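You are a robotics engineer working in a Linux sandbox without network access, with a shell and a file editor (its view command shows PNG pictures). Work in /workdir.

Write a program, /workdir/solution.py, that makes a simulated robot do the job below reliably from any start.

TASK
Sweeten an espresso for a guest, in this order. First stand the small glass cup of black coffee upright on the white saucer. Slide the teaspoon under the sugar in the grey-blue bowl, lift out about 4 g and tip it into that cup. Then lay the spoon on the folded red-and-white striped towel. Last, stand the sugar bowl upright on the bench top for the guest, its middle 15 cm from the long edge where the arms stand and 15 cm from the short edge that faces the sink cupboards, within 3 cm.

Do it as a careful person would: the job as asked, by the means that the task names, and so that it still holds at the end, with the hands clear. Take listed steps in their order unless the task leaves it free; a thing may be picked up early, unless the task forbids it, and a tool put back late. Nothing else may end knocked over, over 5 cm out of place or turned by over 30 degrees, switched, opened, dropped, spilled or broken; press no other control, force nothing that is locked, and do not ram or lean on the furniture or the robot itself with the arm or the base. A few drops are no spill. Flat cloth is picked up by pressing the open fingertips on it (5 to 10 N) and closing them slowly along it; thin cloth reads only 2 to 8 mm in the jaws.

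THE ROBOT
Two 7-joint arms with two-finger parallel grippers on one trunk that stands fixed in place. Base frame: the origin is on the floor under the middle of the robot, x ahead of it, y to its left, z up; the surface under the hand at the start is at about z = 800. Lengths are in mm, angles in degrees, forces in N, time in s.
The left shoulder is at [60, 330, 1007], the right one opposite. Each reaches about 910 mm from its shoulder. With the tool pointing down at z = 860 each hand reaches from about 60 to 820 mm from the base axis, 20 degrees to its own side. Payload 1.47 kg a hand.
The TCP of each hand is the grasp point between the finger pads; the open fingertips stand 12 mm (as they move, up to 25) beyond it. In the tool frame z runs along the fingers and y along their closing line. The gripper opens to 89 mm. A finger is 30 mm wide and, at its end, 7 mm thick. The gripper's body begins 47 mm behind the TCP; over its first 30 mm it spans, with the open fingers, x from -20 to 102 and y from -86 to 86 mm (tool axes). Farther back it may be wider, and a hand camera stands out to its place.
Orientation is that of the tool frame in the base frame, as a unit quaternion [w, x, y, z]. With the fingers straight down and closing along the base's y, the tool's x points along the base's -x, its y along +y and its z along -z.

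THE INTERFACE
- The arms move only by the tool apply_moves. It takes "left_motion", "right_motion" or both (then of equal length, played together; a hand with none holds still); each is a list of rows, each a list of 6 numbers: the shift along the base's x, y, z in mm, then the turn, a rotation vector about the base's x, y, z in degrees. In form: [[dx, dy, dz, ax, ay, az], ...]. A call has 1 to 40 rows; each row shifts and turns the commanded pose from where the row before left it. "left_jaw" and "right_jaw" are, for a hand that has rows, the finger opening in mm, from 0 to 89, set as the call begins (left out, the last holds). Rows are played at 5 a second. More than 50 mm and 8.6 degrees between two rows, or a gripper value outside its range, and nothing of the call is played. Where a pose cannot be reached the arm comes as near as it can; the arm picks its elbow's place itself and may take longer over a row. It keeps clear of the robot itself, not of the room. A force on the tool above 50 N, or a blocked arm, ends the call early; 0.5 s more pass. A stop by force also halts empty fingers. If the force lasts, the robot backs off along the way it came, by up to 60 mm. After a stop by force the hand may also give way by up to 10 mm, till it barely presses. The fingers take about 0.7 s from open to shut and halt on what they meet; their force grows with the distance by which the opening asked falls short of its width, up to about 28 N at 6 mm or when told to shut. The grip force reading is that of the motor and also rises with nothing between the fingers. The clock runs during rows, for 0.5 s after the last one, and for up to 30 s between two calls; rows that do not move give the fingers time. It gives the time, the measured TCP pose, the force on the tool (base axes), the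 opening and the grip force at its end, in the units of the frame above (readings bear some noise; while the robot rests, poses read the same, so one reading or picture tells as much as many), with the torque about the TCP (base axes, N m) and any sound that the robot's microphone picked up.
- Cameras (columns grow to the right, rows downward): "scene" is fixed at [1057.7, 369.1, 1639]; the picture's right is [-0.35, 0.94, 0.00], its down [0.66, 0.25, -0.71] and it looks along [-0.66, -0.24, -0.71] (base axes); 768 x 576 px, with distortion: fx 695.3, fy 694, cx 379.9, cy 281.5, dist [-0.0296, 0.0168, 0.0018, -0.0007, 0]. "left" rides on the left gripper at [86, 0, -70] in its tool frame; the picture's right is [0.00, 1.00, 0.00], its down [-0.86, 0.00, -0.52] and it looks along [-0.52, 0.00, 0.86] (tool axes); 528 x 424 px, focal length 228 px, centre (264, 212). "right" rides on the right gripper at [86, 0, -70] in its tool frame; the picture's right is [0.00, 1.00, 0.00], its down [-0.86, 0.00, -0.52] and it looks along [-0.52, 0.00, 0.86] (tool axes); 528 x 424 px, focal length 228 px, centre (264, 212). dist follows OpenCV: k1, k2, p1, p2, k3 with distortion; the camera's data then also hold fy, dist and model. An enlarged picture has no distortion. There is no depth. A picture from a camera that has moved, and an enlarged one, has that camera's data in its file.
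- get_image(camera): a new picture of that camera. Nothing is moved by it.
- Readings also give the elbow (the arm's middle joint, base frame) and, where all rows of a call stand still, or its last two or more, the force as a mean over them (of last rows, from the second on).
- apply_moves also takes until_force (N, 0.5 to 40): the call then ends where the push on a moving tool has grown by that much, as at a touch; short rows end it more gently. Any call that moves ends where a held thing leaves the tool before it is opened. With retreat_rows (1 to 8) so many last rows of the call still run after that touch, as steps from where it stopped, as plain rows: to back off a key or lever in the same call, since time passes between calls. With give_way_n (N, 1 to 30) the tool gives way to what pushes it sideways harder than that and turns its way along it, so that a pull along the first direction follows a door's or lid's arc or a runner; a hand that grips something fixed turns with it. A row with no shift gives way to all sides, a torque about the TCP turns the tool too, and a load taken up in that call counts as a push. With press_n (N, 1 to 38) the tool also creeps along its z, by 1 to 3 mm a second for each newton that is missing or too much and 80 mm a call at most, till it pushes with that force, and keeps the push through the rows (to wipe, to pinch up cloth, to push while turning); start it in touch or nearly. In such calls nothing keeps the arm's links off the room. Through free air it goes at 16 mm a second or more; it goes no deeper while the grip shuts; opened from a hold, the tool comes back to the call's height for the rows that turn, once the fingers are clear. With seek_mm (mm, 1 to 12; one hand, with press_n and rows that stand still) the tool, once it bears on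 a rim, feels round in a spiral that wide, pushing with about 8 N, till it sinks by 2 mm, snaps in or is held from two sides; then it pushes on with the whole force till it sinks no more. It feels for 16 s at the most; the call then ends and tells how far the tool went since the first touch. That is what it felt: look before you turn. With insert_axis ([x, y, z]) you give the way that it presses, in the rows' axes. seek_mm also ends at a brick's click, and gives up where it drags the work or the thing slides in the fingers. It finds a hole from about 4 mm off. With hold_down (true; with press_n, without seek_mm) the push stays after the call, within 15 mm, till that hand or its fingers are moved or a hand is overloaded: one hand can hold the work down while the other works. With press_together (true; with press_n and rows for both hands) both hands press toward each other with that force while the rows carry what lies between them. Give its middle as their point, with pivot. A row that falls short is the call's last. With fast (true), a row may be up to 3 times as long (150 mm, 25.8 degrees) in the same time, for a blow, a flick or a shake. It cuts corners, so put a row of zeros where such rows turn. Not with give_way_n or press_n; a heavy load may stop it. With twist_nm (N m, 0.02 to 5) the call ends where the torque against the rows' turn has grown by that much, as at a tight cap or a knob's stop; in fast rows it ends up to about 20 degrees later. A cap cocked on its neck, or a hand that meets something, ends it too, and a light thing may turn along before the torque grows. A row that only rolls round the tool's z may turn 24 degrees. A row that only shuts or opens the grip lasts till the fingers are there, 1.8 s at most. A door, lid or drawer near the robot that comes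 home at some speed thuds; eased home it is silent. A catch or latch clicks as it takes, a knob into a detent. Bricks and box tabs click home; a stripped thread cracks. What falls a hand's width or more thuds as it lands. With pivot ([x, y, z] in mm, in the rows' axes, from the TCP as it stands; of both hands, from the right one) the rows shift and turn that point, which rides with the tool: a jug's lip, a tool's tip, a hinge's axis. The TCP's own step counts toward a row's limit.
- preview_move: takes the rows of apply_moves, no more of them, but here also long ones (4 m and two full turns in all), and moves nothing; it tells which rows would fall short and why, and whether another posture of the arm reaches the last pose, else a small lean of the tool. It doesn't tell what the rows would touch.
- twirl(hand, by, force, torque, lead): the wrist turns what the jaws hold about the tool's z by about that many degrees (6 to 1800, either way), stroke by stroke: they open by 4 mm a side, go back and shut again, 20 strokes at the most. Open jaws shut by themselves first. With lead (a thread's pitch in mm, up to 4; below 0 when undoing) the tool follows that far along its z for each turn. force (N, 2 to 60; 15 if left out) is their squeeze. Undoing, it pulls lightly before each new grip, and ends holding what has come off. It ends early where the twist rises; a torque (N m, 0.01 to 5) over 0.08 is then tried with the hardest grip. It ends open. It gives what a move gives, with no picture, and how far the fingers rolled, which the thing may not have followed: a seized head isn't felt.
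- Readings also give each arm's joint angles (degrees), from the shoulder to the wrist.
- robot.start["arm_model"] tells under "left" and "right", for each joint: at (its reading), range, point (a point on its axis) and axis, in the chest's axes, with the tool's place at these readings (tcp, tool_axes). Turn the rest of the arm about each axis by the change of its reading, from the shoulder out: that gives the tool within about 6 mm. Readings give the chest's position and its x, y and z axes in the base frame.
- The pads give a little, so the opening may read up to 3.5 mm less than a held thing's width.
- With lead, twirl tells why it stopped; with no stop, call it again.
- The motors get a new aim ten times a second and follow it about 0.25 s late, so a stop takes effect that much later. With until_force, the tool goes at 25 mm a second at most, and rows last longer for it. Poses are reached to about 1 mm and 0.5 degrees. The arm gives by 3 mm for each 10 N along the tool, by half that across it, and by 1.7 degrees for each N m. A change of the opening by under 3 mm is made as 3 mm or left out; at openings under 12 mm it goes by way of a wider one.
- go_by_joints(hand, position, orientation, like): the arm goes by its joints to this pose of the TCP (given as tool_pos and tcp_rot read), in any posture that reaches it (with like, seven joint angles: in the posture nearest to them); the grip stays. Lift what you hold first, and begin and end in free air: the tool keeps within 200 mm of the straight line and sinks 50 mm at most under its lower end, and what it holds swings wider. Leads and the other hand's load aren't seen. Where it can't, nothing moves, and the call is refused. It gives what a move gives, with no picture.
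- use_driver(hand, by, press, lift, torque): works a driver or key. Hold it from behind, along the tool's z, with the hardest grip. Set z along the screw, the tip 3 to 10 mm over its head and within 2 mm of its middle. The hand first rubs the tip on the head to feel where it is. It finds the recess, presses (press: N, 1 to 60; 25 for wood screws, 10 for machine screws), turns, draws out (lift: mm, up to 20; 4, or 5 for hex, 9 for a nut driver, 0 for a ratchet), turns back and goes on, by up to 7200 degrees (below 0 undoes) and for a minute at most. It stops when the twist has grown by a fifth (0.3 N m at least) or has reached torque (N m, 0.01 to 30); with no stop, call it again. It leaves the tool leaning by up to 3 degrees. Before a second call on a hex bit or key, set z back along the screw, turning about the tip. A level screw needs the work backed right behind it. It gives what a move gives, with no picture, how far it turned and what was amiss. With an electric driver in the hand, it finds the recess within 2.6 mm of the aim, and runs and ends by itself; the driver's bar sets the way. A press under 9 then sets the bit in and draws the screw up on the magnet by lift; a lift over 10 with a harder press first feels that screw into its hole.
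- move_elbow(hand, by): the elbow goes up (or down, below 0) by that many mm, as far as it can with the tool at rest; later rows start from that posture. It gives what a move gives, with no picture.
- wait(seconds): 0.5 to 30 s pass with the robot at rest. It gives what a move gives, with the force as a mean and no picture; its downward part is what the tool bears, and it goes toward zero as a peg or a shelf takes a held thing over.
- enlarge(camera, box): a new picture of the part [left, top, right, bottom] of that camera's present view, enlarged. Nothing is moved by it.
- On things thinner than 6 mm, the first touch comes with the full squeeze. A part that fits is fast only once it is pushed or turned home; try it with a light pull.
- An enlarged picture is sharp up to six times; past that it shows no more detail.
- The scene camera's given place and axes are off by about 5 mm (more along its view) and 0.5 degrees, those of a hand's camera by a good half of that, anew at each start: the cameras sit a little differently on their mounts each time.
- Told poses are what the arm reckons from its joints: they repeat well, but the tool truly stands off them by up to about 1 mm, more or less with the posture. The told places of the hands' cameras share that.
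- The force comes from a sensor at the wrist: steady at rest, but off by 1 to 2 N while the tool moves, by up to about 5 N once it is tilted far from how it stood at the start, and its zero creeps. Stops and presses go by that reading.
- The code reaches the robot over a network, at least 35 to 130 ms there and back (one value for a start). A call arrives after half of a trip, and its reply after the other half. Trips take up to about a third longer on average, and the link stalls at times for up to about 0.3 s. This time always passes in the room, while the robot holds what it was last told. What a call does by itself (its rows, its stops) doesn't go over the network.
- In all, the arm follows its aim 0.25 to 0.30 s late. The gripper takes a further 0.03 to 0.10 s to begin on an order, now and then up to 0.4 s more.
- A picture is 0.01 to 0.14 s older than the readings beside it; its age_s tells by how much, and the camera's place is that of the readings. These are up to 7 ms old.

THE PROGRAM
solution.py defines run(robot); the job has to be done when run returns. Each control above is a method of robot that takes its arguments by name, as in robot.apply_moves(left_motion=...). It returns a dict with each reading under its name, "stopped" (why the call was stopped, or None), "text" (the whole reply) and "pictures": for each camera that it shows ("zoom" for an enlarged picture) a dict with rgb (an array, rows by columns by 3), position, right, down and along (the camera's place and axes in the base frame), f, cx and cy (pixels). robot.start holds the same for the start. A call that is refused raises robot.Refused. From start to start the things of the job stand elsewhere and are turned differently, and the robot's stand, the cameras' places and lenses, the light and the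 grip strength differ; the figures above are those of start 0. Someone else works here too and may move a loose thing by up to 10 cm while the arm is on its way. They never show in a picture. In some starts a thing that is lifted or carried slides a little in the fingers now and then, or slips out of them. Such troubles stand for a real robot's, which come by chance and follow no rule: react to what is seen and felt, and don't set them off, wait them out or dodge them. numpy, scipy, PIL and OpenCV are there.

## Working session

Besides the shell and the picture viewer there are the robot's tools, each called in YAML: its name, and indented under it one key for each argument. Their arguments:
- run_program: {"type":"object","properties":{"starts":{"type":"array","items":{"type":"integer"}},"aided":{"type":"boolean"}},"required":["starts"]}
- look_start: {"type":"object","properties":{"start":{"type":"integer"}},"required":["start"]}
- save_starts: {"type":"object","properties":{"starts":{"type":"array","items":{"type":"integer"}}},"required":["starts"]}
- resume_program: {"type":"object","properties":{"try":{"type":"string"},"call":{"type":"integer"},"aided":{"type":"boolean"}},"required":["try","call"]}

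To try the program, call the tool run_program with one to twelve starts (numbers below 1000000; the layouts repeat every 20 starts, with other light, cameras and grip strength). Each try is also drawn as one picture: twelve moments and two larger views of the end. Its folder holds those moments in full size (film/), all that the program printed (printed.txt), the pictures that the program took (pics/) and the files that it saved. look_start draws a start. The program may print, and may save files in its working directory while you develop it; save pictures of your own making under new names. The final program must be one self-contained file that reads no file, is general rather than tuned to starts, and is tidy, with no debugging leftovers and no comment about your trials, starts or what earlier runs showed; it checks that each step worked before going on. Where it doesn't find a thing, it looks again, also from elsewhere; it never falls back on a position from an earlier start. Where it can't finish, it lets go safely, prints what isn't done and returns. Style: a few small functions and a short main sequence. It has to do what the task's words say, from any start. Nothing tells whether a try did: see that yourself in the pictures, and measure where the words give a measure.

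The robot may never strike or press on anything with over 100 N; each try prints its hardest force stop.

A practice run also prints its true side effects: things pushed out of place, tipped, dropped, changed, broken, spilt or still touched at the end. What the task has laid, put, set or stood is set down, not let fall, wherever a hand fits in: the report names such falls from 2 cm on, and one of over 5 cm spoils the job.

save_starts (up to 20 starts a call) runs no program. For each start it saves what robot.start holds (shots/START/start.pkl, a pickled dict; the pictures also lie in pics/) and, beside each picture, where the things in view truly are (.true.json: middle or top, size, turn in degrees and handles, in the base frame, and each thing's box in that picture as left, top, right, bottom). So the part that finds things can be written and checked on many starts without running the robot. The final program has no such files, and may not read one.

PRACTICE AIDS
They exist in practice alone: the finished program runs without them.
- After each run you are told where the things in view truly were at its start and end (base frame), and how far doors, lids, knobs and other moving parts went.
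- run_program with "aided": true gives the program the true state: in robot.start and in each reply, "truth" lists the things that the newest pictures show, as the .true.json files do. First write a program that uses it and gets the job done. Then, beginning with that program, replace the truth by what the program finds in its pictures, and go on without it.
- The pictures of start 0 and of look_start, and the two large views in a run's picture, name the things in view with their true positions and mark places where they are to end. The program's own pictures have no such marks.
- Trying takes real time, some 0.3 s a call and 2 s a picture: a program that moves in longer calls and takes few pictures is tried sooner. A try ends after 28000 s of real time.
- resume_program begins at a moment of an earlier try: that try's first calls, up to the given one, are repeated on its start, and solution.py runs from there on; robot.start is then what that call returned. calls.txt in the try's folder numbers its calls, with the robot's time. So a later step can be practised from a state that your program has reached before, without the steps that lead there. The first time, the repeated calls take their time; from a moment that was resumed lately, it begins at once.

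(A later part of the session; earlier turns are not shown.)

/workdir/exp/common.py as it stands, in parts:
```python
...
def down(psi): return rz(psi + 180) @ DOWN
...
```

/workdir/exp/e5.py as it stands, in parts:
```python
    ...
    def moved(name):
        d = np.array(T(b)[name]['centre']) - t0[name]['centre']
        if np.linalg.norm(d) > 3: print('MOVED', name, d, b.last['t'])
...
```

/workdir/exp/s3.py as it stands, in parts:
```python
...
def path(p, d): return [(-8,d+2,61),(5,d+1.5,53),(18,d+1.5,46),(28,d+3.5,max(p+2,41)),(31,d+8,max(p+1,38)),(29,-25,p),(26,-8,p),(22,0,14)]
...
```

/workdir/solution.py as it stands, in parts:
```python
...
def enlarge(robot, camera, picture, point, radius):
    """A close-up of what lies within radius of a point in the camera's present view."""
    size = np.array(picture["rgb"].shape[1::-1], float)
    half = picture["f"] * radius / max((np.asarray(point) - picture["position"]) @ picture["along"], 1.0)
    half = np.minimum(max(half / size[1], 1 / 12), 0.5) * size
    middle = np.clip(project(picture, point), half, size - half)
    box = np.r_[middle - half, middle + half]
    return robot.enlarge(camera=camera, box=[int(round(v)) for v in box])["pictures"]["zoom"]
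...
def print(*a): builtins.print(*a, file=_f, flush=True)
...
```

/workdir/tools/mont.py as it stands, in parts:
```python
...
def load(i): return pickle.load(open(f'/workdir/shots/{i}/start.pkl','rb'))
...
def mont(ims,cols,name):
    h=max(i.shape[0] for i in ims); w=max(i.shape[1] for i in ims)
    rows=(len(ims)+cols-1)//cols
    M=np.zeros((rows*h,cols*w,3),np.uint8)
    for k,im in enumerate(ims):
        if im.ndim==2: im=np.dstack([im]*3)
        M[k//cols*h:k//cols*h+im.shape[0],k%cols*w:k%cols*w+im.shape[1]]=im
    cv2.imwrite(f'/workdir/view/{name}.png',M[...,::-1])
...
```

View /workdir/view/all.png

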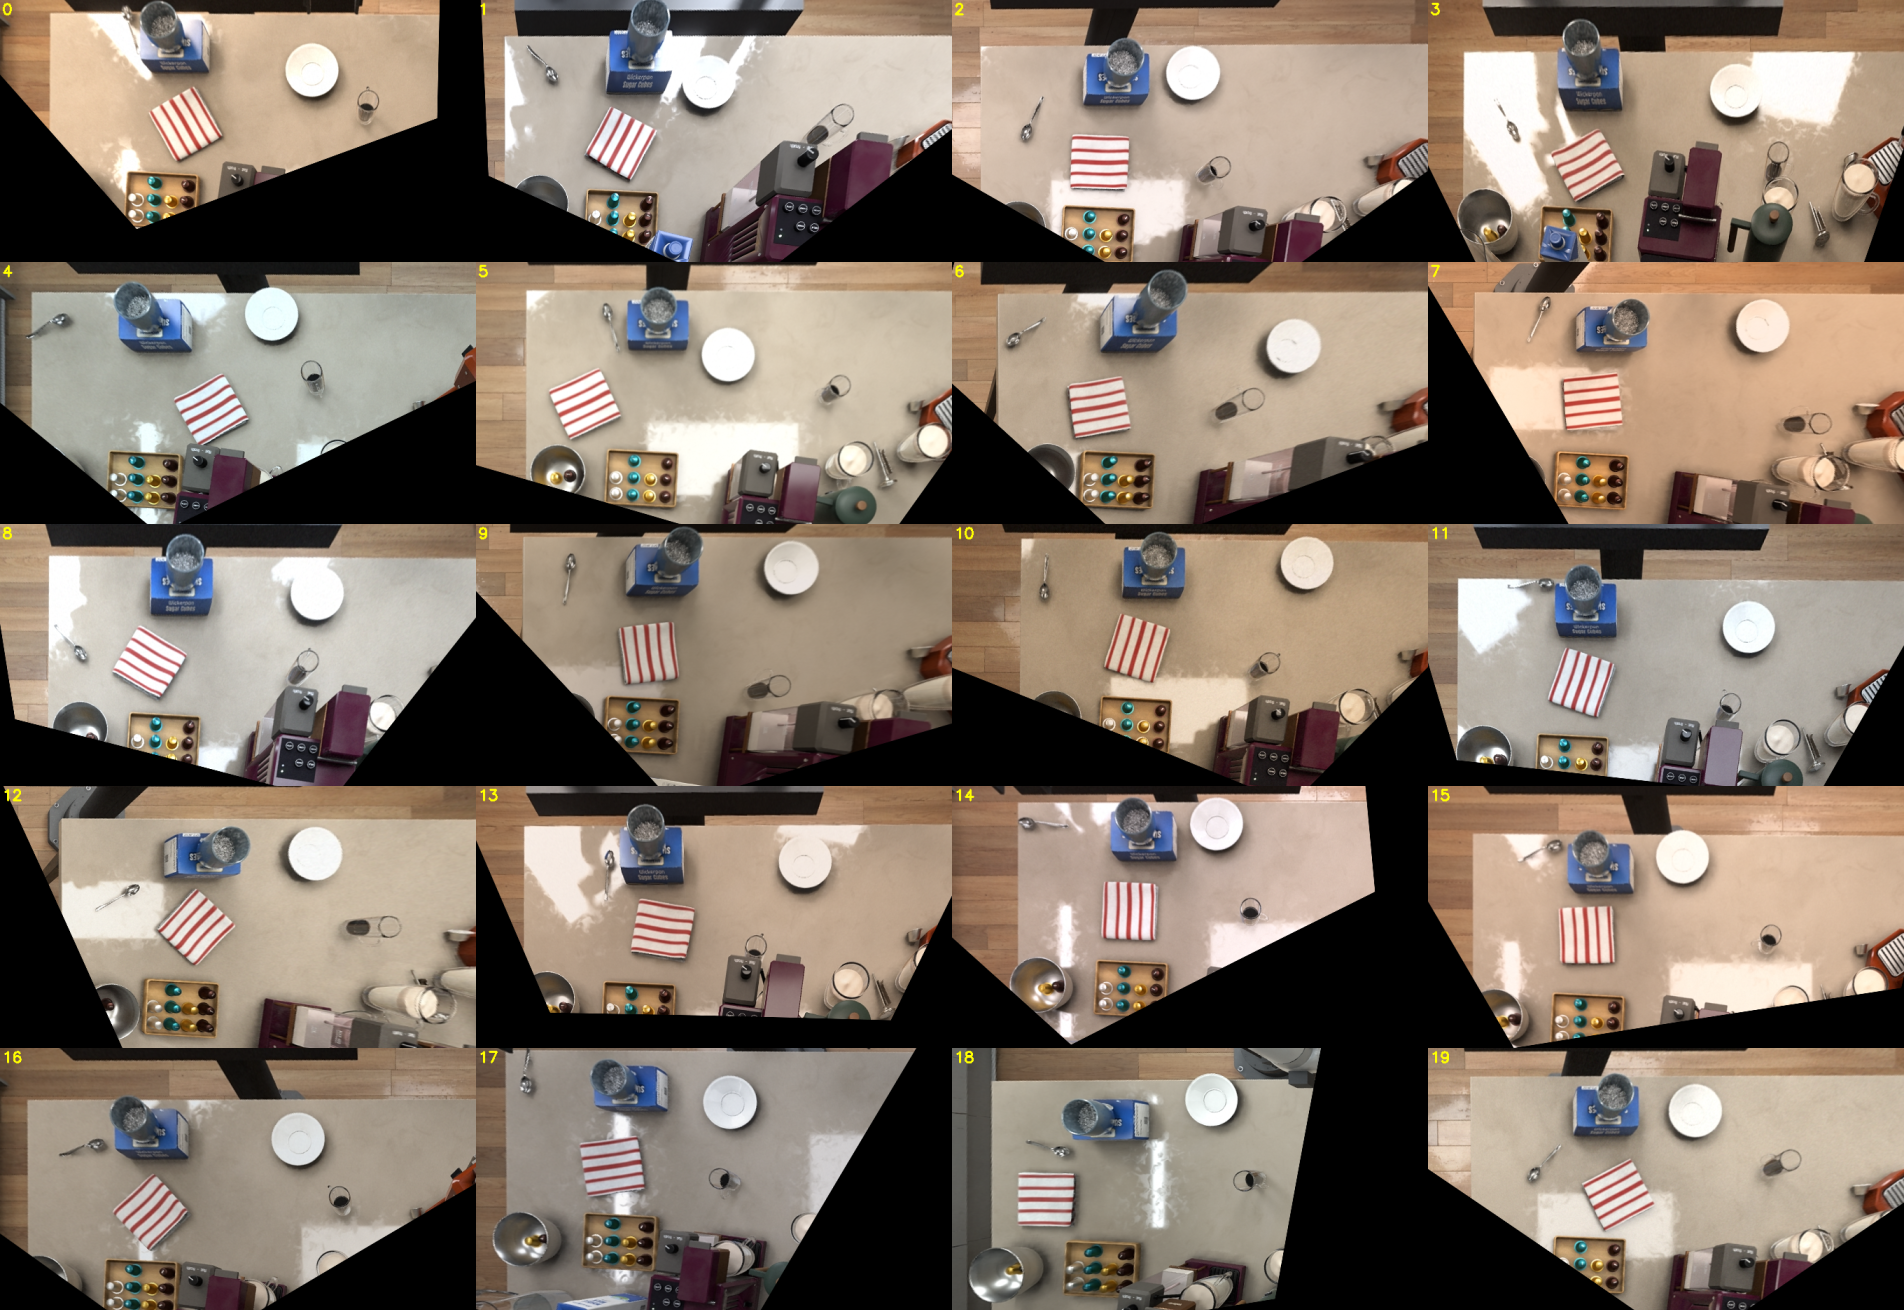

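```bash
mkdir -p /workdir/src && cd /workdir && cat > src/arm.py <<'EOF'
"""Sweetens an espresso: cup onto the saucer, a spoon of sugar into it, spoon onto the towel, bowl to the guest."""
import cv2
import numpy as np
from scipy.spatial.transform import Rotation

BENCH = 800.0
SHOULDER = {"left": np.array([60.0, 330.0]), "right": np.array([60.0, -330.0])}


class Trouble(Exception):
    """A step that could not be completed."""


# ---------------------------------------------------------------- poses

def shift(x=0.0, y=0.0, z=0.0):
    pose = np.eye(4)
    pose[:3, 3] = x, y, z
    return pose


def turn(axis, degrees):
    pose = np.eye(4)
    pose[:3, :3] = Rotation.from_euler(axis, degrees, degrees=True).as_matrix()
    return pose


def place(xy, z, heading=0.0, pitch=0.0):
    """A frame at (xy, z) whose x axis has this heading and dips by pitch."""
    return shift(xy[0], xy[1], z) @ turn("z", heading) @ turn("y", pitch)


def tool(lean=0.0):
    """Fingers down, camera ahead, the hand leaning back by so many degrees."""
    return turn("y", -lean) @ turn("x", 180)


def apply(pose, points):
    return np.asarray(points, float) @ pose[:3, :3].T + pose[:3, 3]


def wrap(degrees):
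    return (degrees + 180) % 360 - 180


def bearing(vector):
    return np.degrees(np.arctan2(vector[1], vector[0]))


def unit(heading):
    return np.array([np.cos(np.radians(heading)), np.sin(np.radians(heading))])


def heading_of(pose):
    """Heading of a tool pose: where its camera side faces, from its closing line."""
    return wrap(bearing(pose[:2, 1]) + 90)


def difference(start, end):
    spin = Rotation.from_matrix(end[:3, :3] @ start[:3, :3].T).as_rotvec(degrees=True)
    return np.r_[end[:3, 3] - start[:3, 3], spin]


def within(start, end, millimetres, degrees):
    step = difference(start, end)
    return np.linalg.norm(step[:3]) < millimetres and np.linalg.norm(step[3:]) < degrees


def advance(pose, step):
    out = pose.copy()
    out[:3, 3] += step[:3]
    out[:3, :3] = Rotation.from_rotvec(step[3:], degrees=True).as_matrix() @ pose[:3, :3]
    return out


# ---------------------------------------------------------------- arms

class Arm:
    def __init__(self, robot, side, readings):
        self.robot, self.side, self.readings = robot, side, readings
        self.aim = self.pose
        self.holding = None

    def read(self, name):
        return self.readings[f"{self.side}_{name}"]

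    @property
    def pose(self):
        w, x, y, z = self.read("tcp_rot")
        pose = shift(*self.read("tool_pos"))
        pose[:3, :3] = Rotation.from_quat([x, y, z, w]).as_matrix()
        return pose

    def play(self, rows, jaw=None, **options):
        """Plays rows; returns why they were stopped, or None."""
        if jaw is not None:
            options[f"{self.side}_jaw"] = float(jaw)
        for first in range(0, len(rows), 40):
            options[f"{self.side}_motion"] = np.asarray(rows[first:first + 40], float).tolist()
            self.readings.update(self.robot.apply_moves(**options))
            if self.readings["stopped"]:
                break
        return self.readings["stopped"]

    def follow(self, poses, speed=200.0, spin=40.0, rest=0, **options):
        """Goes through the poses at mm/s and degrees/s; returns why it stopped, or None."""
        rows, at = [], self.aim
        for pose in poses:
            step = difference(at, pose)
            seconds = max(np.linalg.norm(step[:3]) / speed, np.linalg.norm(step[3:]) / spin)
            count = max(1, int(np.ceil(5 * seconds - 0.05)))
            rows += [step / count] * count
            at = pose
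        stopped = self.play(rows + [np.zeros(6)] * rest, **options)
        arrived = not stopped and within(at, self.pose, 2.5, 1.5)
        self.aim = advance(at, 0.4 * difference(at, self.pose)) if arrived else self.pose
        if self.holding and self.read("width") < 1.5:
            lost, self.holding = self.holding, None
            raise Trouble(f"the {lost} slipped out of the {self.side} hand")
        return stopped

    def move(self, *poses, **options):
        """Goes through free air and makes sure of arriving."""
        if self.follow(poses, **options) or not within(poses[-1], self.pose, 6, 4):
            raise Trouble(f"the {self.side} hand did not get where it was sent")

    def lower(self, depth, force, speed=10.0):
        """Goes straight down; tells whether it met something."""
        return bool(self.follow([shift(z=-depth) @ self.aim], speed=speed, until_force=force))

    def rise(self, height, **options):
        self.move(shift(z=height) @ self.aim, **options)

    def swing(self, goal, **options):
        """Goes to a pose far off, turning the way round that the wrist's last joint allows."""
        start, shoulder = self.aim, SHOULDER[self.side]
        reach = [bearing(pose[:2, 3] - shoulder) for pose in (start, goal)]
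        joint = self.read("joint angles")[6] * (1 if self.side == "left" else -1)
        wound = joint + wrap(heading_of(start) - reach[0] - joint)
        sweep = wrap(heading_of(goal) - reach[1]) + reach[1] - wound - reach[0]
        if within(start, goal, 30, 20):
            sweep = 0.0
        rest = difference(start, turn("z", -sweep) @ goal)
        way = []
        for part in np.linspace(0, 1, int(abs(sweep) / 30) + 2)[1:]:
            pose = turn("z", sweep * part) @ advance(start, rest * part)
            pose[:3, 3] = start[:3, 3] + part * (goal[:3, 3] - start[:3, 3])
            way.append(pose)
        self.move(*way, **options)

    def take(self, thing, narrowest, widest):
        """Shuts the fingers on a thing of known width."""
        self.play([np.zeros(6)] * 2, jaw=0)
        if not narrowest < self.read("width") < widest:
            raise Trouble(f"the {self.side} hand did not get the {thing}")
        self.holding = thing

    def release(self, opening):
        self.holding = None
        self.play([np.zeros(6)] * 2, jaw=opening)

    def outward(self, xy, overhang):
        """A heading at xy that leaves the wrist, so far behind it, room beside the shoulder."""
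        ray = np.asarray(xy) - SHOULDER[self.side]
        reach = np.linalg.norm(ray)
        aside = np.degrees(np.arccos(np.clip((reach ** 2 + overhang ** 2 - 340 ** 2) / (2 * reach * overhang), -1, 1)))
        return bearing(ray) + (aside if self.side == "right" else -aside)

    def picture(self):
        return self.robot.get_image(camera=self.side)["pictures"][self.side]

    def close_up(self, point, radius):
        """An enlarged picture of what lies within radius of a point."""
        ray = apply(np.linalg.inv(self.pose @ CAMERA @ turn("y", -31)), point)
        size, scale = np.array([528.0, 424.0]), 228.0 / max(ray[2], 1.0)
        half = np.clip(scale * radius / size[1], 1 / 12, 0.5) * size
        middle = np.clip(size / 2 + scale * np.array([ray[1], -ray[0]]), half, size - half)
        box = [int(round(edge)) for edge in np.r_[middle - half, middle + half]]
        return self.robot.enlarge(camera=self.side, box=box)["pictures"]["zoom"]


CAMERA = shift(86, 0, -70)

EOF
cat > src/job.py <<'EOF'

# ---------------------------------------------------------------- the job

CUP_GRIP = shift(-3, 0, 58) @ tool(35)
PICK_GRIP = shift(0, 0, 25.5) @ tool()
SCOOP_GRIP = shift(-52, 0, 1.5) @ tool(65) @ shift(z=-10)
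RIM_GRIP = shift(0, -44, 54) @ tool()
TIP = shift(70, 0, 10)


class Job:
    def __init__(self, robot):
        readings = dict(robot.start)
        self.left, self.right = Arm(robot, "left", readings), Arm(robot, "right", readings)
        self.goal = self.cup = self.bowl = self.spoon = None


def look_from(arm, xy, lean=31.0, heading=None, z=1150.0):
    """Takes the hand's camera to a place over the bench; at a lean of 31 degrees it looks straight down."""
    heading = arm.outward(xy, 165) if heading is None else heading
    arm.swing(place(xy, z, heading) @ tool(lean) @ np.linalg.inv(CAMERA))


def search(arm, thing, see, views):
    for view in views:
        look_from(arm, *view)
        found = see(arm)
        if found is not None:
            return found
    raise Trouble(f"the {thing} was not found")


def come_down(arm, thing, see, target, grasp, heights, **options):
    """Closes in on a thing, looking at every height, and starts over if it has been moved."""
    level = 0
    for _ in range(5 * len(heights)):
        pose = shift(z=heights[level]) @ grasp(target)
        if level == 0:
            arm.swing(pose, **options)
        else:
            arm.move(pose, speed=80)
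        seen = see(arm, target)
        if seen is not None and within(grasp(target), grasp(seen), *((30, 25) if level == 0 else (6, 10))):
            level += 1
        elif seen is not None or level > 0:
            arm.rise(heights[0] - heights[level], speed=80)
            level = 0
        else:
            break
        target = target if seen is None else seen
        if level == len(heights):
            return target
    raise Trouble(f"the {thing} was lost from sight")


def survey(job):
    views = [((600, -290), 0, 0), ((520, -380), 10, 40), ((640, -200), 0, 0, 1220)]
    job.goal = search(job.right, "corner of the bench", see_corner, views) + 150


def cup_grasp(cup):
    """Leans the hand away from the machines, with its closing line clear of the handle."""
    ahead = bearing(cup[:2, 3] - SHOULDER["left"])
    handle = wrap(2 * (bearing(cup[:2, 0]) - ahead)) / 2
    return place(cup[:2, 3], cup[2, 3], ahead + handle - np.clip(handle, -32, 32)) @ CUP_GRIP


def seat_cup(job):
    arm = job.left
    views = [((560, 290),), ((620, 140),), ((560, 470),), ((440, 200),)]
    saucer = search(arm, "saucer", see_saucer, views)
    cup = search(arm, "cup", see_cup, views)
    come_down(arm, "cup", see_cup, cup, cup_grasp, (130, 55, 0), jaw=82)
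    arm.take("cup", 51, 59)
    arm.rise(32, speed=40)

    def over(xy):
        return place(xy, BENCH + 6, arm.outward(xy, 140)) @ CUP_GRIP

    come_down(arm, "saucer", see_saucer, saucer, over, (26, 14), speed=80, spin=25)
    if not arm.lower(22, force=4):
        raise Trouble("the cup did not meet the saucer")
    arm.release(82)
    arm.rise(110, speed=100)
    cup, saucer = see_cup(arm, place(arm.pose[:2, 3], BENCH + 6)), see_saucer(arm, arm.pose[:2, 3])
    if cup is None or saucer is None or np.linalg.norm(cup[:2, 3] - saucer) > 10:
        raise Trouble("the cup does not stand in the middle of the saucer")
    job.cup = cup[:2, 3]


def pick_spoon(job):
    arm = job.right
    views = [((470, -290),), ((620, -150),), ((420, -120),)]
    spoon = search(arm, "spoon", see_spoon, views)
    spoon = come_down(arm, "spoon", see_spoon, spoon, lambda spoon: spoon @ PICK_GRIP, (120, 40, 5), jaw=22)
    arm.follow([shift(z=-5) @ spoon @ PICK_GRIP], speed=10, until_force=3)
    arm.rise(0.5)
    arm.take("spoon", 4.5, 9)
    arm.rise(25, speed=60)


def meeting(job):
    """Where the spoon changes hands: low over the place that is kept free for the bowl."""
    return place(job.goal, BENCH + 60, -90, 25)


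def hand_over(job):
    left, right, meet = job.left, job.right, meeting(job)
    right.swing(place(job.goal, BENCH + 30, -90) @ PICK_GRIP, speed=100)
    right.move(meet @ PICK_GRIP)
    left.swing(shift(0, 130, 130) @ meet @ SCOOP_GRIP, jaw=24)
    left.move(meet @ SCOOP_GRIP @ shift(z=-60))
    left.move(meet @ SCOOP_GRIP, speed=40)
    left.take("spoon", 6, 11)
    right.release(24)
    right.move(right.aim @ shift(z=-40), shift(0, -100, 100) @ right.aim @ shift(z=-40))
    job.spoon = np.linalg.inv(SCOOP_GRIP)
    check_spoon(job)


def check_spoon(job):
    """Measures how the spoon sits in the left hand."""
    held = see_held_spoon(job.left, job.spoon)
    if held is None:
        raise Trouble("the spoon is not seen in the left hand")
    job.spoon = held


def spoon_at(job, frame, ahead, height, pitch, aside=0.0, roll=0.0):
    """The left hand's pose that has the spoon's tip at a place in a vessel's frame."""
    tip = frame @ place((ahead, aside), height, 0, pitch) @ turn("x", roll)
    return tip @ np.linalg.inv(job.spoon @ TIP)


def scoop(job, rim, lift_pitch):
    """Feels for the bowl's bottom, slides the spoon along it and lifts it out at a pitch that limits the heap."""
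    arm = job.left
    arm.move(*[spoon_at(job, rim, *step) for step in ((-14, 5, 60), (-18, -12, 64), (-12, -38, 63))], speed=50, spin=25)
    if not arm.lower(24, force=1.2, speed=4):
        raise Trouble("the spoon did not reach the bottom of the bowl")
    bottom = (arm.pose @ job.spoon @ TIP)[2, 3] - rim[2, 3]
    log('bottom', bottom)
    way = [(-8, bottom + 2, 61), (5, bottom + 1.5, 53), (18, bottom + 1.5, 46), (28, bottom + 3.5, 41),
           (31, bottom + 8, max(lift_pitch, 38)), (29, -25, lift_pitch), (26, -8, lift_pitch), (22, -2, 14)]
    arm.move(*[spoon_at(job, rim, *step) for step in way], speed=20, spin=15)


def fill_spoon(job):
    left, right = job.left, job.right
    left.rise(50, speed=60)
    left.move(spoon_at(job, place(job.bowl, BOWL_RIM, -90), -20, 60, 35), speed=100, spin=25)
    lift_pitch = 37.0
    for attempt in range(6):
        bowl = see_bowl(left, place(job.bowl, BOWL_RIM - 58))
        if bowl is None:
            raise Trouble("the sugar bowl was lost from sight")
        job.bowl = bowl[:2, 3]
        rim = place(job.bowl, BOWL_RIM, -90)
        eye = place(job.bowl - (192, 0), BOWL_RIM + 73, 180) @ tool(-12) @ np.linalg.inv(CAMERA)
        if attempt == 0:
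            right.swing(shift(0, -170, 80) @ eye, jaw=89)
        right.move(eye)
        scoop(job, rim, lift_pitch)
        left.move(spoon_at(job, rim, 22, -4, 12, aside=-10, roll=-15), speed=20, spin=15, rest=2)
        grams = see_grams(right, left.pose @ job.spoon)
        log('grams', grams, 'pitch', lift_pitch)
        if abs(grams - 4) < 0.55 + 0.12 * attempt:
            left.move(spoon_at(job, rim, 20, 5, 10), spoon_at(job, rim, 20, 35, 0), speed=30, spin=15)
            right.move(shift(0, -170, 80) @ eye)
            return
        lift_pitch = np.clip(lift_pitch + np.clip(2 * (grams - 4), -3, 3), 30, 41)
        left.move(*[spoon_at(job, rim, *step) for step in ((8, -10, 30), (0, -20, 70), (-20, 30, 60), (-20, 60, 35))], speed=40, spin=25)
        check_spoon(job)
    raise Trouble("no spoonful came near enough to 4 g")


def pour(job):
    arm = job.left
    for _ in range(4):
        mouth = place(job.cup, BENCH + 82, arm.outward(job.cup, 344))
        arm.move(spoon_at(job, mouth, 14, 65, 0), speed=70, spin=15)
        check_spoon(job)
        cup = see_cup(arm, place(job.cup, BENCH + 6))
        if cup is None:
            raise Trouble("the cup was lost from sight")
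        moved, job.cup = np.linalg.norm(cup[:2, 3] - job.cup), cup[:2, 3]
        if moved < 10:
            break
    mouth[:2, 3] = job.cup
    way = [(14, 20, 0), (12, 9, 15), (9, -1, 30), (7, -9, 45), (5, -13, 60), (2, -13, 82)]
    arm.move(*[spoon_at(job, mouth, *step) for step in way], speed=30, spin=15, rest=3)
    arm.move(spoon_at(job, mouth, 2, 20, 70), spoon_at(job, mouth, 0, 65, 30), speed=60, spin=30)
    if see_sugar_left(arm, job.spoon):
        raise Trouble("sugar is left on the spoon")


def sweeten(job):
    if not job.left.holding:
        job.bowl = search(job.right, "sugar bowl", see_bowl, BOWL_VIEWS)[:2, 3]
        pick_spoon(job)
        hand_over(job)
    fill_spoon(job)
    pour(job)


def hand_back(job):
    left, right, meet = job.left, job.right, meeting(job)
    left.move(shift(z=110) @ meet @ np.linalg.inv(job.spoon), speed=120, spin=25)
    left.move(meet @ np.linalg.inv(job.spoon), speed=80)
    check_spoon(job)
    left.move(meet @ np.linalg.inv(job.spoon))
    grasp = meet @ shift(z=-3) @ PICK_GRIP
    right.swing(shift(0, -100, 100) @ grasp @ shift(z=-40), jaw=24)
    right.move(grasp @ shift(z=-40))
    right.move(grasp, speed=40)
    right.take("spoon", 4.5, 9)
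    left.release(24)
    left.move(left.aim @ shift(z=-60), shift(0, 130, 130) @ left.aim)
    look_from(left, (450, 330))


def lay_spoon(job):
    arm = job.right
    towel = search(arm, "towel", see_towel, [((620, -140),), ((560, -320),), ((560, 0),)])
    if job.left.holding:
        hand_back(job)
    else:
        pick_spoon(job)
    heading = bearing(towel - SHOULDER["right"])
    arm.swing(place(arm.aim[:2, 3], BENCH + 65, heading) @ PICK_GRIP, speed=100)
    come_down(arm, "towel", see_towel, towel, lambda xy: place(xy, BENCH + 17, heading) @ PICK_GRIP, (48,), speed=100)
    arm.rise(-34, speed=60)
    if not arm.lower(25, force=3):
        raise Trouble("the spoon did not meet the towel")
    arm.release(22)
    laid = arm.pose @ np.linalg.inv(PICK_GRIP)
    arm.rise(90, speed=80)
    spoon, towel = see_spoon(arm, place(laid[:2, 3], BENCH + 16, heading)), see_towel(arm, laid[:2, 3])
    if spoon is None or towel is None or np.linalg.norm(spoon[:2, 3] - towel) > 45:
        raise Trouble("the spoon does not lie on the towel")


BOWL_VIEWS = [((450, -130),), ((470, -290),), ((560, 0),)]


def serve_bowl(job):
    arm = job.right
    bowl = search(arm, "sugar bowl", see_bowl, BOWL_VIEWS)

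    def pinch(bowl):
        return place(bowl[:2, 3], bowl[2, 3], 90) @ RIM_GRIP

    come_down(arm, "sugar bowl", see_bowl, bowl, pinch, (110, 40, 0), jaw=30)
    arm.take("sugar bowl", 4, 11)
    arm.rise(15, speed=40)
    goal = pinch(place(job.goal, BENCH))
    arm.move(shift(z=arm.aim[2, 3] - goal[2, 3]) @ goal, shift(z=15) @ goal, speed=80)
    if not arm.lower(25, force=5):
        raise Trouble("the sugar bowl did not meet the bench")
    arm.release(30)
    arm.rise(110, speed=80)
    bowl = see_bowl(arm, place(job.goal, BENCH))
    if bowl is None or np.linalg.norm(bowl[:2, 3] - job.goal) > 15:
        raise Trouble("the sugar bowl does not stand in its place")


def run(robot):
    job = Job(robot)
    for step in (survey, seat_cup, sweeten, lay_spoon, serve_bowl):
        for attempt in range(3):
            try:
                log('STEP', step.__name__)
                step(job)
                break
            except Trouble as trouble:
                log('TROUBLE', trouble)
                print(trouble)
                for arm in job.left, job.right:
                    if not arm.holding:
                        arm.release(40)
                        arm.follow([shift(z=max(0, 1000 - arm.aim[2, 3])) @ arm.aim])
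        else:
            return
EOF
cat > src/debug.py <<'EOF'

import pickle as _pk
np.set_printoptions(precision=1, suppress=True, linewidth=200)
_f = open('log.txt', 'w')
def log(*a): print(*a, file=_f, flush=True)
ALL = {}
def T(rd):
    t = rd.get('truth')
    if t is not None:
        t = t['things'] if isinstance(t, dict) else t
        ALL.update({x['name']: x for x in t})
    return ALL
_play = Arm.play
def _logged(a, rows, jaw=None, **o):
    s = _play(a, rows, jaw, **o); T(a.readings); p = a.pose
    log('  ', a.readings['t'], a.side[0], p[:3, 3].round(0), 'h', round(heading_of(p)), 'F', a.read('force'), 'w', a.read('width'), np.round(a.read('joint angles')).astype(int), 'ez', round(a.read('elbow')[2]), s and s[:80] or '')
    return s
Arm.play = _logged
_n = [0]
def record(arm, tag, picture, **extra):
    p = dict(picture); p['rgb'] = cv2.imencode('.png', p['rgb'])[1]
    _n[0] += 1
    _pk.dump(dict(tag=tag, side=arm.side, picture=p, pose=arm.pose, width=arm.read('width'), holding=arm.holding, truth=dict(ALL), t=arm.readings['t'], **extra), open(f'rec{_n[0]:03d}_{tag}.pkl', 'wb'))
EOF
cat > src/aided.py <<'EOF'

BOWL_RIM = 912.0
def _look(arm, tag, point, radius, near):
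    if near is None or tag in ('towel',):
        r = arm.robot.get_image(camera=arm.side); T(r); record(arm, tag, r['pictures'][arm.side], near=near)
    if radius: record(arm, tag + 'Z', arm.close_up(point(), radius), near=near)
def _t(name): return ALL[name]
def see_corner(arm):
    T(arm.robot.start); _look(arm, 'corner', None, 0, None); return np.array(_t('sugar box')['centre'][:2]) + [-120, -380]
def _cup():
    t = _t('small glass cup'); return place(np.array(t['centre'][:2]) - 13 * unit(t['yaw']), t['foot_top_z'][0], t['yaw'])
def see_cup(arm, near=None):
    _look(arm, 'cup', lambda: apply(_cup() if near is None else near, [0, 0, 60]), 62, near); return _cup()
def see_saucer(arm, near=None):
    _look(arm, 'saucer', lambda: np.r_[_t('saucer')['centre'][:2] if near is None else near, 820], 105, near); return np.array(_t('saucer')['centre'][:2])
def _bowl():
    t = _t('sugar bowl'); return place(t['centre'], t['foot_top_z'][0])
def see_bowl(arm, near=None):
    _look(arm, 'bowl', lambda: apply(_bowl() if near is None else near, [0, 0, 58]), 75, near); return _bowl()
def _spoon():
    t = _t('teaspoon'); return place(t['centre'], BENCH if t['foot_top_z'][0] < 808 else 816, t['yaw'])
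def see_spoon(arm, near=None):
    _look(arm, 'spoon', lambda: apply(_spoon() if near is None else near, [10, 0, 8]), 95, near); return _spoon()
def see_towel(arm, near=None):
    _look(arm, 'towel', None, 0, near); return np.array(_t('folded tea towel')['centre'][:2])
def see_held_spoon(arm, held):
    record(arm, 'held', arm.close_up(apply(arm.pose @ held, [42, 0, 10]), 30), held=held)
    t = _t('teaspoon'); c = apply(np.linalg.inv(arm.pose), t['centre']); log('held centre', c, 'tilt', t['tilt'])
    c = apply(SCOOP_GRIP, c); pitch = -np.degrees((c[2] - 7) / 52)
    return np.linalg.inv(SCOOP_GRIP) @ shift(-52 + c[0]) @ turn('y', pitch) @ shift(52) if abs(pitch) > 2 else np.linalg.inv(SCOOP_GRIP)
def see_grams(arm, spoon):
    record(arm, 'grams', arm.close_up(apply(spoon, [47, 0, 12]), 28), spoon=spoon); return 4.0
def see_sugar_left(arm, held):
    record(arm, 'left', arm.close_up(apply(arm.pose @ held, [42, 0, 10]), 30), held=held); return False
EOF
cat src/arm.py src/debug.py src/aided.py src/job.py > solution.py; python -c "import solution"; rm -f log.txt
```

```text
(no output)
```

run_program:
  starts: [9]
  aided: true

```text
start 9: the program ran to its end; ended at 191 s after 106 calls; force stops 0; side effects: none; picture: runs/016_start9/film.png
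truly, at the start (base frame, mm): small glass cup middle [717.0, 223.0, 838.0], turned -173.0 degrees; saucer middle [384.0, 318.0, 810.0], turned -17.0 degrees; teaspoon middle [407.0, -302.0, 807.0], turned 172.0 degrees; sugar bowl middle [400.0, -50.0, 883.0], turned -90.0 degrees; folded tea towel middle [619.0, -71.0, 808.0], turned -84.0 degrees; coffee bench front top [420.0, 520.0, 800.0], turned -90.0 degrees; sugar box middle [400.0, -50.0, 827.0], turned -90.0 degrees; cup size dial middle [632.0, 745.0, 1063.0], turned to -50.0 degrees (shut -50.0, open 50.0); steam machine brew button middle [638.0, 747.0, 1031.0], slid to -0.0 (shut 0.0, open 2.0); folding cup shelf middle [601.0, 828.0, 945.0], turned to 92.0 degrees (shut 0.0, open 92.0); used vanilla coffee capsule middle [617.0, 687.0, 814.0], turned -86.0 degrees; steam wand middle [671.0, 757.0, 940.0], turned to 0.0 degrees (shut 0.0, open 72.0); steam machine capsule lid middle [677.0, 807.0, 1105.0], turned to -0.0 degrees (shut 0.0, open 100.0); steam machine drip tray middle [642.0, 783.0, 828.0], turned -55.0 degrees; decaf coffee capsule middle [774.0, -116.0, 818.0], turned 55.0 degrees; dark coffee capsule middle [783.0, -21.0, 818.0], turned -38.0 degrees
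truly, at the end (base frame, mm): small glass cup middle [380.0, 330.0, 844.0], turned 110.0 degrees; saucer middle [384.0, 318.0, 810.0], turned -17.0 degrees; teaspoon middle [620.0, -70.0, 824.0], turned 25.0 degrees; sugar bowl middle [431.0, -279.0, 829.0], turned -90.0 degrees; folded tea towel middle [619.0, -71.0, 808.0], turned -84.0 degrees; coffee bench front top [420.0, 520.0, 800.0], turned -90.0 degrees; sugar box middle [400.0, -50.0, 827.0], turned -90.0 degrees; decaf coffee capsule middle [774.0, -116.0, 818.0], turned 55.0 degrees; steel waste bowl middle [820.0, -320.0, 835.0], turned -90.0 degrees; vanilla coffee capsule middle [822.0, -169.0, 818.0], turned 105.0 degrees; decaf coffee capsule middle [823.0, -118.0, 818.0], turned -180.0 degrees; double-wall glass mug middle [807.0, 463.0, 852.0], turned -6.0 degrees; wooden capsule tray middle [825.0, -95.0, 809.0], turned -93.0 degrees; dark coffee capsule middle [783.0, -21.0, 818.0], turned -38.0 degrees; cup size dial middle [632.0, 745.0, 1063.0], turned to -50.0 degrees (shut -50.0, open 50.0); vanilla coffee capsule middle [868.0, -169.0, 818.0], turned -101.0 degrees
truly, parts that move: cup size dial turns from -50 (shut) to 50 (open) degrees: -50 at the start, -50 to -50 on the way, -50 at the end; steam machine brew button slides from 0 (shut) to 2 (open) mm: -0 at the start, -0 to -0 on the way, -0 at the end; folding cup shelf turns from 0 (shut) to 92 (open) degrees: 92 at the start, 92 to 92 on the way, 92 at the end; steam wand turns from 0 (shut) to 72 (open) degrees: 0 at the start, 0 to 0 on the way, 0 at the end; steam machine capsule lid turns from 0 (shut) to 100 (open) degrees: -0 at the start, -0 to -0 on the way, -0 at the end; froth dial turns from -60 (shut) to 60 (open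) degrees: 60 at the start, 60 to 60 on the way, 60 at the end; latte machine capsule lid turns from 0 (shut) to 85 (open) degrees: -0 at the start, -0 to -0 on the way, -0 at the end
```

```bash
cd /workdir; cut -c1-150 runs/016_start9/log.txt; ls runs/016_start9 | tr '\n' ' '
```

```text
STEP survey
   6.2 r [ 513. -291. 1079.] h 0 F [-0.2, 0.0, 0.3] w 88.7 [ 49  -6 -42 104  -4  81   8] ez 1303 
STEP seat_cup
   12.6 l [ 522.  299. 1046.] h -14 F [-0.8, -1.2, -0.4] w 88.7 [ 17 -24 -14 139   0  34 -11] ez 1295 
   13.6 l [ 523.  300. 1046.] h -14 F [-0.5, -1.3, -0.2] w 88.7 [ 17 -24 -14 139   0  34 -11] ez 1295 
   15.8 l [726. 225. 988.] h -9 F [-0.8, -1.3, -0.2] w 81.9 [ 21  19 -13 105   9  22  -7] ez 1268 
   17.6 l [727. 226. 913.] h -9 F [-1.0, -1.7, 0.0] w 81.9 [ 18  25  -9 109  13  12 -10] ez 1251 
   19.1 l [726. 226. 857.] h -9 F [-1.0, -1.4, -0.2] w 81.9 [ 15  31  -5 110  15   5 -12] ez 1232 
   20.6 l [726. 225. 858.] h -9 F [-0.9, -1.5, -0.1] w 55.9 [ 15  31  -5 110  15   5 -12] ez 1232 
   22.1 l [727. 224. 890.] h -9 F [-0.9, -1.3, -1.1] w 55.9 [ 17  27  -7 109  14   9 -10] ez 1244 
   27.5 l [383. 321. 890.] h -87 F [0.7, -2.0, -2.4] w 55.9 [ -39  -16   19  149   43   66 -133] ez 1302 
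   28.4 l [384. 321. 878.] h -87 F [0.4, -2.0, -2.3] w 55.9 [ -39  -14   20  149   43   64 -134] ez 1303 
   30.9 l [384. 321. 864.] h -87 F [0.4, -1.8, -1.4] w 55.9 [ -38  -12   20  150   44   61 -135] ez 1304 stopped in row 9 (left hand): the force on th
   32.1 l [384. 321. 864.] h -87 F [0.4, -1.8, -1.2] w 81.9 [ -38  -12   20  150   44   61 -135] ez 1304 
   34.0 l [384. 321. 974.] h -87 F [0.6, -1.7, -1.5] w 81.9 [ -38  -24   15  142   39   80 -125] ez 1295 
STEP sweeten
   37.3 r [ 437. -165. 1046.] h 71 F [-0.1, 0.2, -0.2] w 88.7 [ 68 -41 -46 138  -8  50 -44] ez 1252 
   39.1 r [ 451. -322. 1045.] h 59 F [0.2, -0.2, -0.4] w 88.7 [ 52 -49 -51 137 -14  58 -48] ez 1225 
   43.2 r [ 408. -301.  944.] h 172 F [0.0, -0.1, 0.5] w 21.9 [  81  -55  -61  139  -47   80 -127] ez 1196 
   44.9 r [ 407. -302.  864.] h 172 F [0.2, 0.1, 0.3] w 21.9 [  83  -54  -73  146  -56   69 -125] ez 1193 
   46.3 r [ 407. -301.  830.] h 172 F [0.2, 0.1, 0.1] w 21.9 [  85  -52  -80  147  -60   64 -123] ez 1194 
   47.9 r [ 408. -302.  826.] h 172 F [-0.2, 0.2, 0.3] w 21.9 [  86  -52  -81  147  -61   63 -123] ez 1195 stopped in row 5 (right hand): the force on
   48.7 r [ 408. -302.  826.] h 172 F [0.1, -0.1, 0.3] w 21.9 [  86  -52  -81  147  -61   63 -123] ez 1195 
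   50.1 r [ 408. -302.  826.] h 172 F [-0.4, 0.1, 0.0] w 6.8 [  86  -52  -81  147  -61   63 -123] ez 1195 
   51.4 r [ 407. -302.  851.] h 172 F [0.2, -0.3, -0.5] w 6.8 [  83  -52  -76  146  -57   66 -124] ez 1196 
   59.2 r [ 429. -280.  855.] h -90 F [-0.1, -0.1, -0.1] w 6.8 [ 53 -12 -46 146 -12  43 107] ez 1301 
   60.6 r [ 429. -291.  882.] h -90 F [0.0, -0.7, -0.2] w 6.8 [ 58 -22 -64 145   8  47  82] ez 1288 
   63.5 l [ 430.  -98. 1022.] h -90 F [1.0, -2.5, -1.3] w 23.6 [-18   1  60 118  45  42 -78] ez 1300 
   64.9 l [ 430. -188.  937.] h -90 F [1.1, -2.6, -1.3] w 23.6 [  4  26  51 113  20  20 -60] ez 1255 
   67.1 l [ 430. -227.  890.] h -90 F [0.5, -2.5, -1.9] w 23.6 [ 15  35  42 108  14  15 -56] ez 1226 
   68.6 l [ 430. -227.  890.] h -90 F [-0.8, -2.0, -1.6] w 8.8 [ 15  35  43 108  14  15 -56] ez 1226 
   69.8 r [ 429. -291.  882.] h -90 F [-0.5, 0.1, 0.0] w 24.0 [ 58 -22 -64 145   7  47  82] ez 1288 
   71.4 r [ 429. -407. 1018.] h -90 F [0.1, -0.4, -0.5] w 24.0 [ 47 -31 -60 124  -2  77  82] ez 1272 
held centre [27.7  0.2 56.2] tilt 25
   73.2 l [ 430. -227.  941.] h -90 F [0.9, -2.1, -1.6] w 8.8 [ 14  29  44 106  14  21 -54] ez 1244 
   77.2 l [ 400.   80. 1043.] h -90 F [0.9, -1.5, -1.2] w 8.8 [-19 -27  35 130  47  72 -92] ez 1288 
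   85.9 r [ 305. -220. 1014.] h -180 F [0.0, -0.1, 0.4] w 88.7 [107 -83 -37 147 -52 108 -98] ez 1082 
   87.6 r [305. -50. 934.] h 180 F [-0.1, -0.4, 0.2] w 88.7 [134 -62 -62 140 -63  86 -80] ez 1168 
   90.2 l [399.  25. 989.] h -90 F [0.1, 0.1, -0.5] w 8.8 [-31 -12  67 118  14  66 -60] ez 1298 
   94.0 l [399.  24. 977.] h -90 F [0.1, -0.2, 0.4] w 8.8 [-31 -11  68 120  14  64 -59] ez 1298 stopped in row 16 (left hand): the force on the tool c
bottom -49.539466431881124
   101.1 l [400.  57. 938.] h -90 F [0.8, -3.3, -2.8] w 8.8 [ -14  -14   33  145   75   57 -121] ez 1302 
   103.1 l [389.  57. 931.] h -87 F [1.0, -3.4, -3.1] w 8.8 [ -15   -9   32  143   72   63 -110] ez 1303 
grams 4.0 pitch 37.0
   105.6 l [400.  62. 943.] h -90 F [0.8, -4.6, -3.7] w 8.8 [ -15   -9   27  147   84   66 -135] ez 1304 
   107.4 r [ 306. -220. 1014.] h 180 F [0.2, -0.1, -0.3] w 88.7 [107 -83 -38 147 -52 108 -98] ez 1083 
   113.4 l [332. 423. 943.] h -63 F [-0.1, -4.8, -3.0] w 8.8 [ -47  -10  -12  148   48   90 -144] ez 1304 
held centre [28.1 -0.5 55.7] tilt 2
   122.1 l [376. 336. 998.] h -63 F [0.0, 0.5, -0.4] w 8.8 [-50 -39  47 135  11  79 -77] ez 1258 
   124.9 l [ 333.  421. 1010.] h -63 F [0.2, -1.9, -1.2] w 8.8 [ -46  -34    0  144   33   83 -117] ez 1280 
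STEP lay_spoon
   130.6 r [ 584. -152. 1046.] h 19 F [-0.1, 0.3, 0.3] w 88.7 [106 -36 -74 119 -54  48  36] ez 1254 
   136.9 l [ 431. -228. 1001.] h -90 F [0.7, -2.2, -2.0] w 8.8 [-80 -34 116  97  75  56 -81] ez 1237 
   139.0 l [ 431. -228.  891.] h -90 F [0.6, -2.4, -2.1] w 8.8 [-85 -41 125 101  87  51 -93] ez 1208 
held centre [28.7 -0.  55.3] tilt 25
   139.9 l [ 430. -228.  891.] h -90 F [0.6, -2.6, -1.8] w 8.8 [-85 -41 125 101  87  51 -93] ez 1208 
   143.9 r [ 430. -406. 1017.] h -90 F [0.3, -0.1, -0.5] w 23.6 [ 60 -45 -66 123 -15  79  95] ez 1230 
   145.4 r [ 431. -307.  917.] h -90 F [-0.4, -0.2, -0.1] w 23.6 [ 67 -41 -71 141 -16  56 101] ez 1239 
   147.1 r [ 430. -290.  880.] h -90 F [0.0, -0.4, -0.5] w 23.6 [ 71 -38 -76 145 -16  48 100] ez 1246 
   148.3 r [ 430. -289.  880.] h -90 F [-1.3, -0.2, -0.4] w 6.8 [ 71 -38 -76 145 -16  48 100] ez 1246 
   149.6 l [ 430. -228.  891.] h -90 F [0.4, -2.8, -1.6] w 24.0 [-84 -41 125 101  87  51 -93] ez 1208 
   151.7 l [ 430.  -97. 1021.] h -90 F [0.3, -2.7, -1.6] w 24.0 [-56  -8  94 117  56  48 -84] ez 1296 
   154.7 l [ 431.  363. 1047.] h -61 F [0.2, -2.2, -0.7] w 24.0 [ -51  -29   22  133   43   79 -102] ez 1287 
   158.5 r [ 430. -289.  890.] h 25 F [-0.3, 0.2, -0.2] w 6.8 [ 88 -51 -73 139 -51  71  22] ez 1205 
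   162.2 r [620. -71. 890.] h 25 F [0.3, 0.1, 0.0] w 6.8 [ 161  -54 -112   82  -51   78   27] ez 1163 
   163.5 r [619. -70. 856.] h 25 F [-0.1, -0.2, -0.5] w 6.8 [ 161  -56 -113   84  -53   74   28] ez 1152 
   166.1 r [620. -71. 841.] h 25 F [-0.1, 0.2, 0.3] w 6.8 [ 161  -58 -114   85  -54   73   29] ez 1146 stopped in row 10 (right hand): the force on th
   167.3 r [620. -71. 842.] h 25 F [0.5, -0.7, 0.9] w 21.6 [ 161  -58 -114   85  -54   73   29] ez 1146 
   169.2 r [619. -70. 932.] h 25 F [-0.3, -0.2, -0.1] w 21.9 [ 162  -52 -109   78  -49   82   26] ez 1173 
STEP serve_bowl
   171.7 r [ 438. -166. 1046.] h 71 F [-0.1, 0.0, -0.3] w 21.9 [ 96 -71 -58 135 -47  67 -14] ez 1129 
   174.3 r [ 444.  -50. 1018.] h 90 F [-0.1, 0.4, 0.0] w 29.9 [138 -43 -78 106 -42  86 -23] ez 1229 
   176.1 r [444. -51. 948.] h 90 F [-0.2, 0.2, -0.3] w 29.9 [138 -46 -84 114 -46  78 -20] ez 1216 
   178.2 r [444. -50. 908.] h 90 F [0.0, -0.1, 0.1] w 29.9 [140 -47 -88 118 -50  72 -19] ez 1209 
   179.7 r [444. -50. 907.] h 90 F [-0.3, -0.5, 0.1] w 6.5 [140 -47 -88 118 -50  72 -19] ez 1209 
   180.8 r [444. -50. 923.] h 90 F [0.2, 0.4, -2.8] w 6.5 [139 -46 -86 117 -48  74 -19] ez 1213 
   185.2 r [ 474. -279.  868.] h 90 F [0.2, 0.0, -2.4] w 6.5 [101 -58 -82 131 -61  75 -39] ez 1168 
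   188.0 r [ 474. -279.  854.] h 90 F [0.1, 0.0, -2.4] w 6.5 [102 -58 -84 132 -62  73 -39] ez 1166 stopped in row 11 (right hand): the force on the to
   189.2 r [ 474. -279.  854.] h 90 F [-0.2, 0.0, 0.0] w 29.9 [102 -58 -84 132 -62  73 -39] ez 1166 
   191.3 r [ 474. -279.  963.] h 90 F [-0.3, -0.2, -0.1] w 29.9 [ 99 -54 -70 124 -50  85 -43] ez 1192 
calls.txt film film.png log.txt pics printed.txt rec001_corner.pkl rec002_saucer.pkl rec003_saucerZ.pkl rec004_cup.pkl rec005_cupZ.pkl rec006_cupZ.pkl rec007_cupZ.pkl rec008_cupZ.pkl rec009_saucerZ.pkl rec010_saucerZ.pkl rec011_cupZ.pkl rec012_saucerZ.pkl rec013_bowl.pkl rec014_bowlZ.pkl rec015_spoon.pkl rec016_spoonZ.pkl rec017_spoonZ.pkl rec018_spoonZ.pkl rec019_spoonZ.pkl rec020_held.pkl rec021_bowlZ.pkl rec022_grams.pkl rec023_held.pkl rec024_cupZ.pkl rec025_left.pkl rec026_towel.pkl rec027_held.pkl rec028_towel.pkl rec029_spoonZ.pkl rec030_towel.pkl rec031_bowl.pkl rec032_bowlZ.pkl rec033_bowlZ.pkl rec034_bowlZ.pkl rec035_bowlZ.pkl rec036_bowlZ.pkl solution.py 
```

View /workdir/runs/016_start9/film.png

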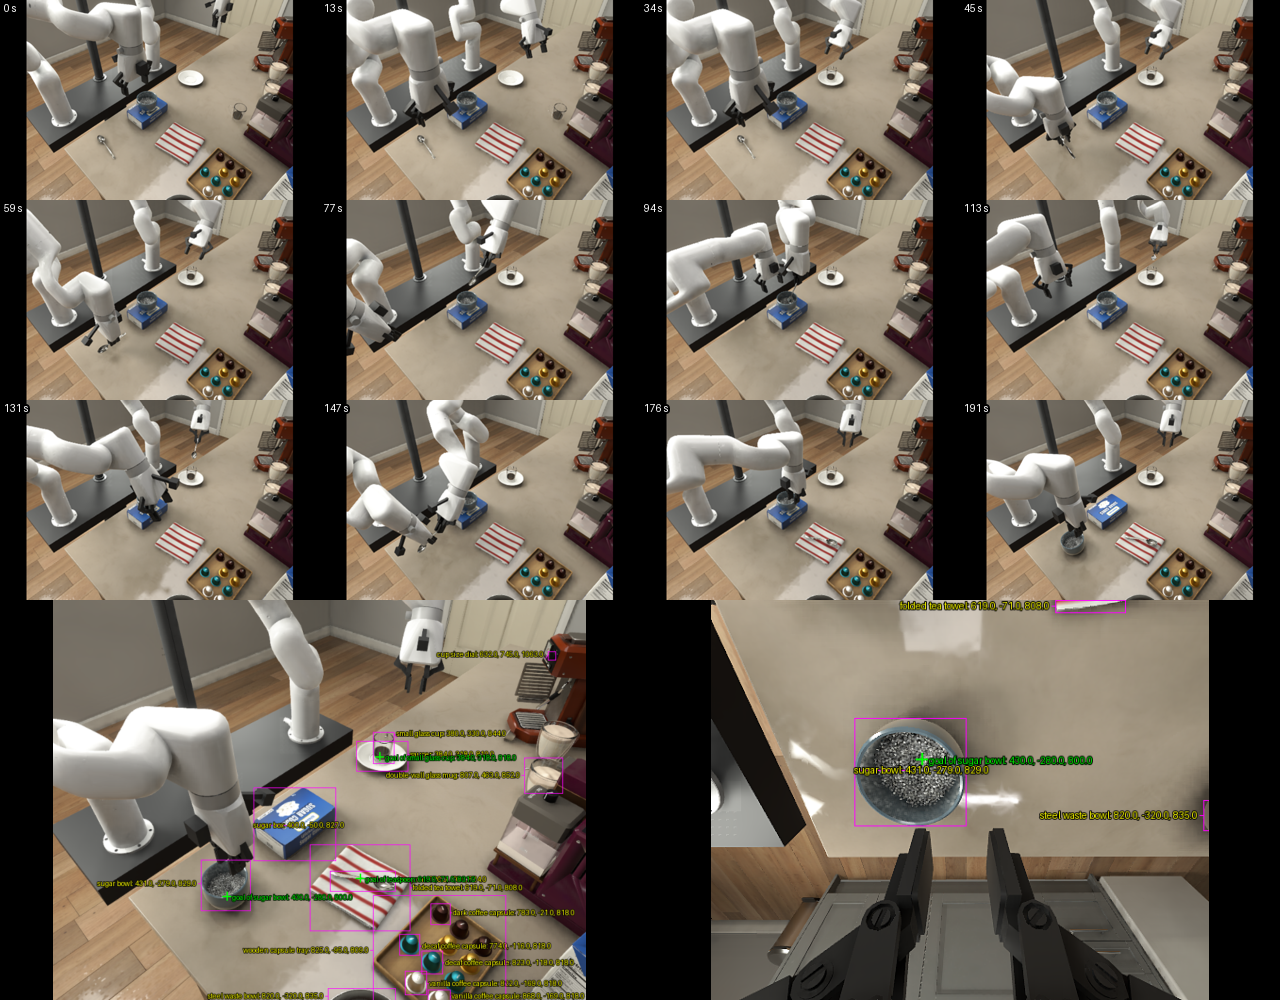

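```bash
cd /workdir; cat > tools/rec.py <<'EOF'
import sys, glob, pickle, cv2, numpy as np
sys.path.insert(0,'/workdir/tools')
from mont import mont
def get(f):
    r=pickle.load(open(f,'rb')); r['picture']['rgb']=cv2.imdecode(r['picture']['rgb'],1); r['file']=f
    r['name']=f.split('/')[-2]+'/'+f.split('/')[-1][3:-4]; return r
def recs(tag,runs='*'): 
    for f in sorted(glob.glob(f'/workdir/runs/{runs}/rec*_{tag}.pkl')): yield get(f)
def label(im,s,sc=1):
    im=cv2.resize(im,None,fx=sc,fy=sc,interpolation=cv2.INTER_AREA) if sc!=1 else im.copy()
    cv2.putText(im,s,(3,12),0,0.4,(0,0,0),3); cv2.putText(im,s,(3,12),0,0.4,(255,255,0),1); return im
if __name__=='__main__':
    mont([label(r['picture']['rgb'],r['name'],float(sys.argv[4])) for r in recs(sys.argv[2],sys.argv[1])],int(sys.argv[3]),'rec')
EOF
python tools/rec.py '016*' '*' 6 0.62
```

```text
(no output)
```

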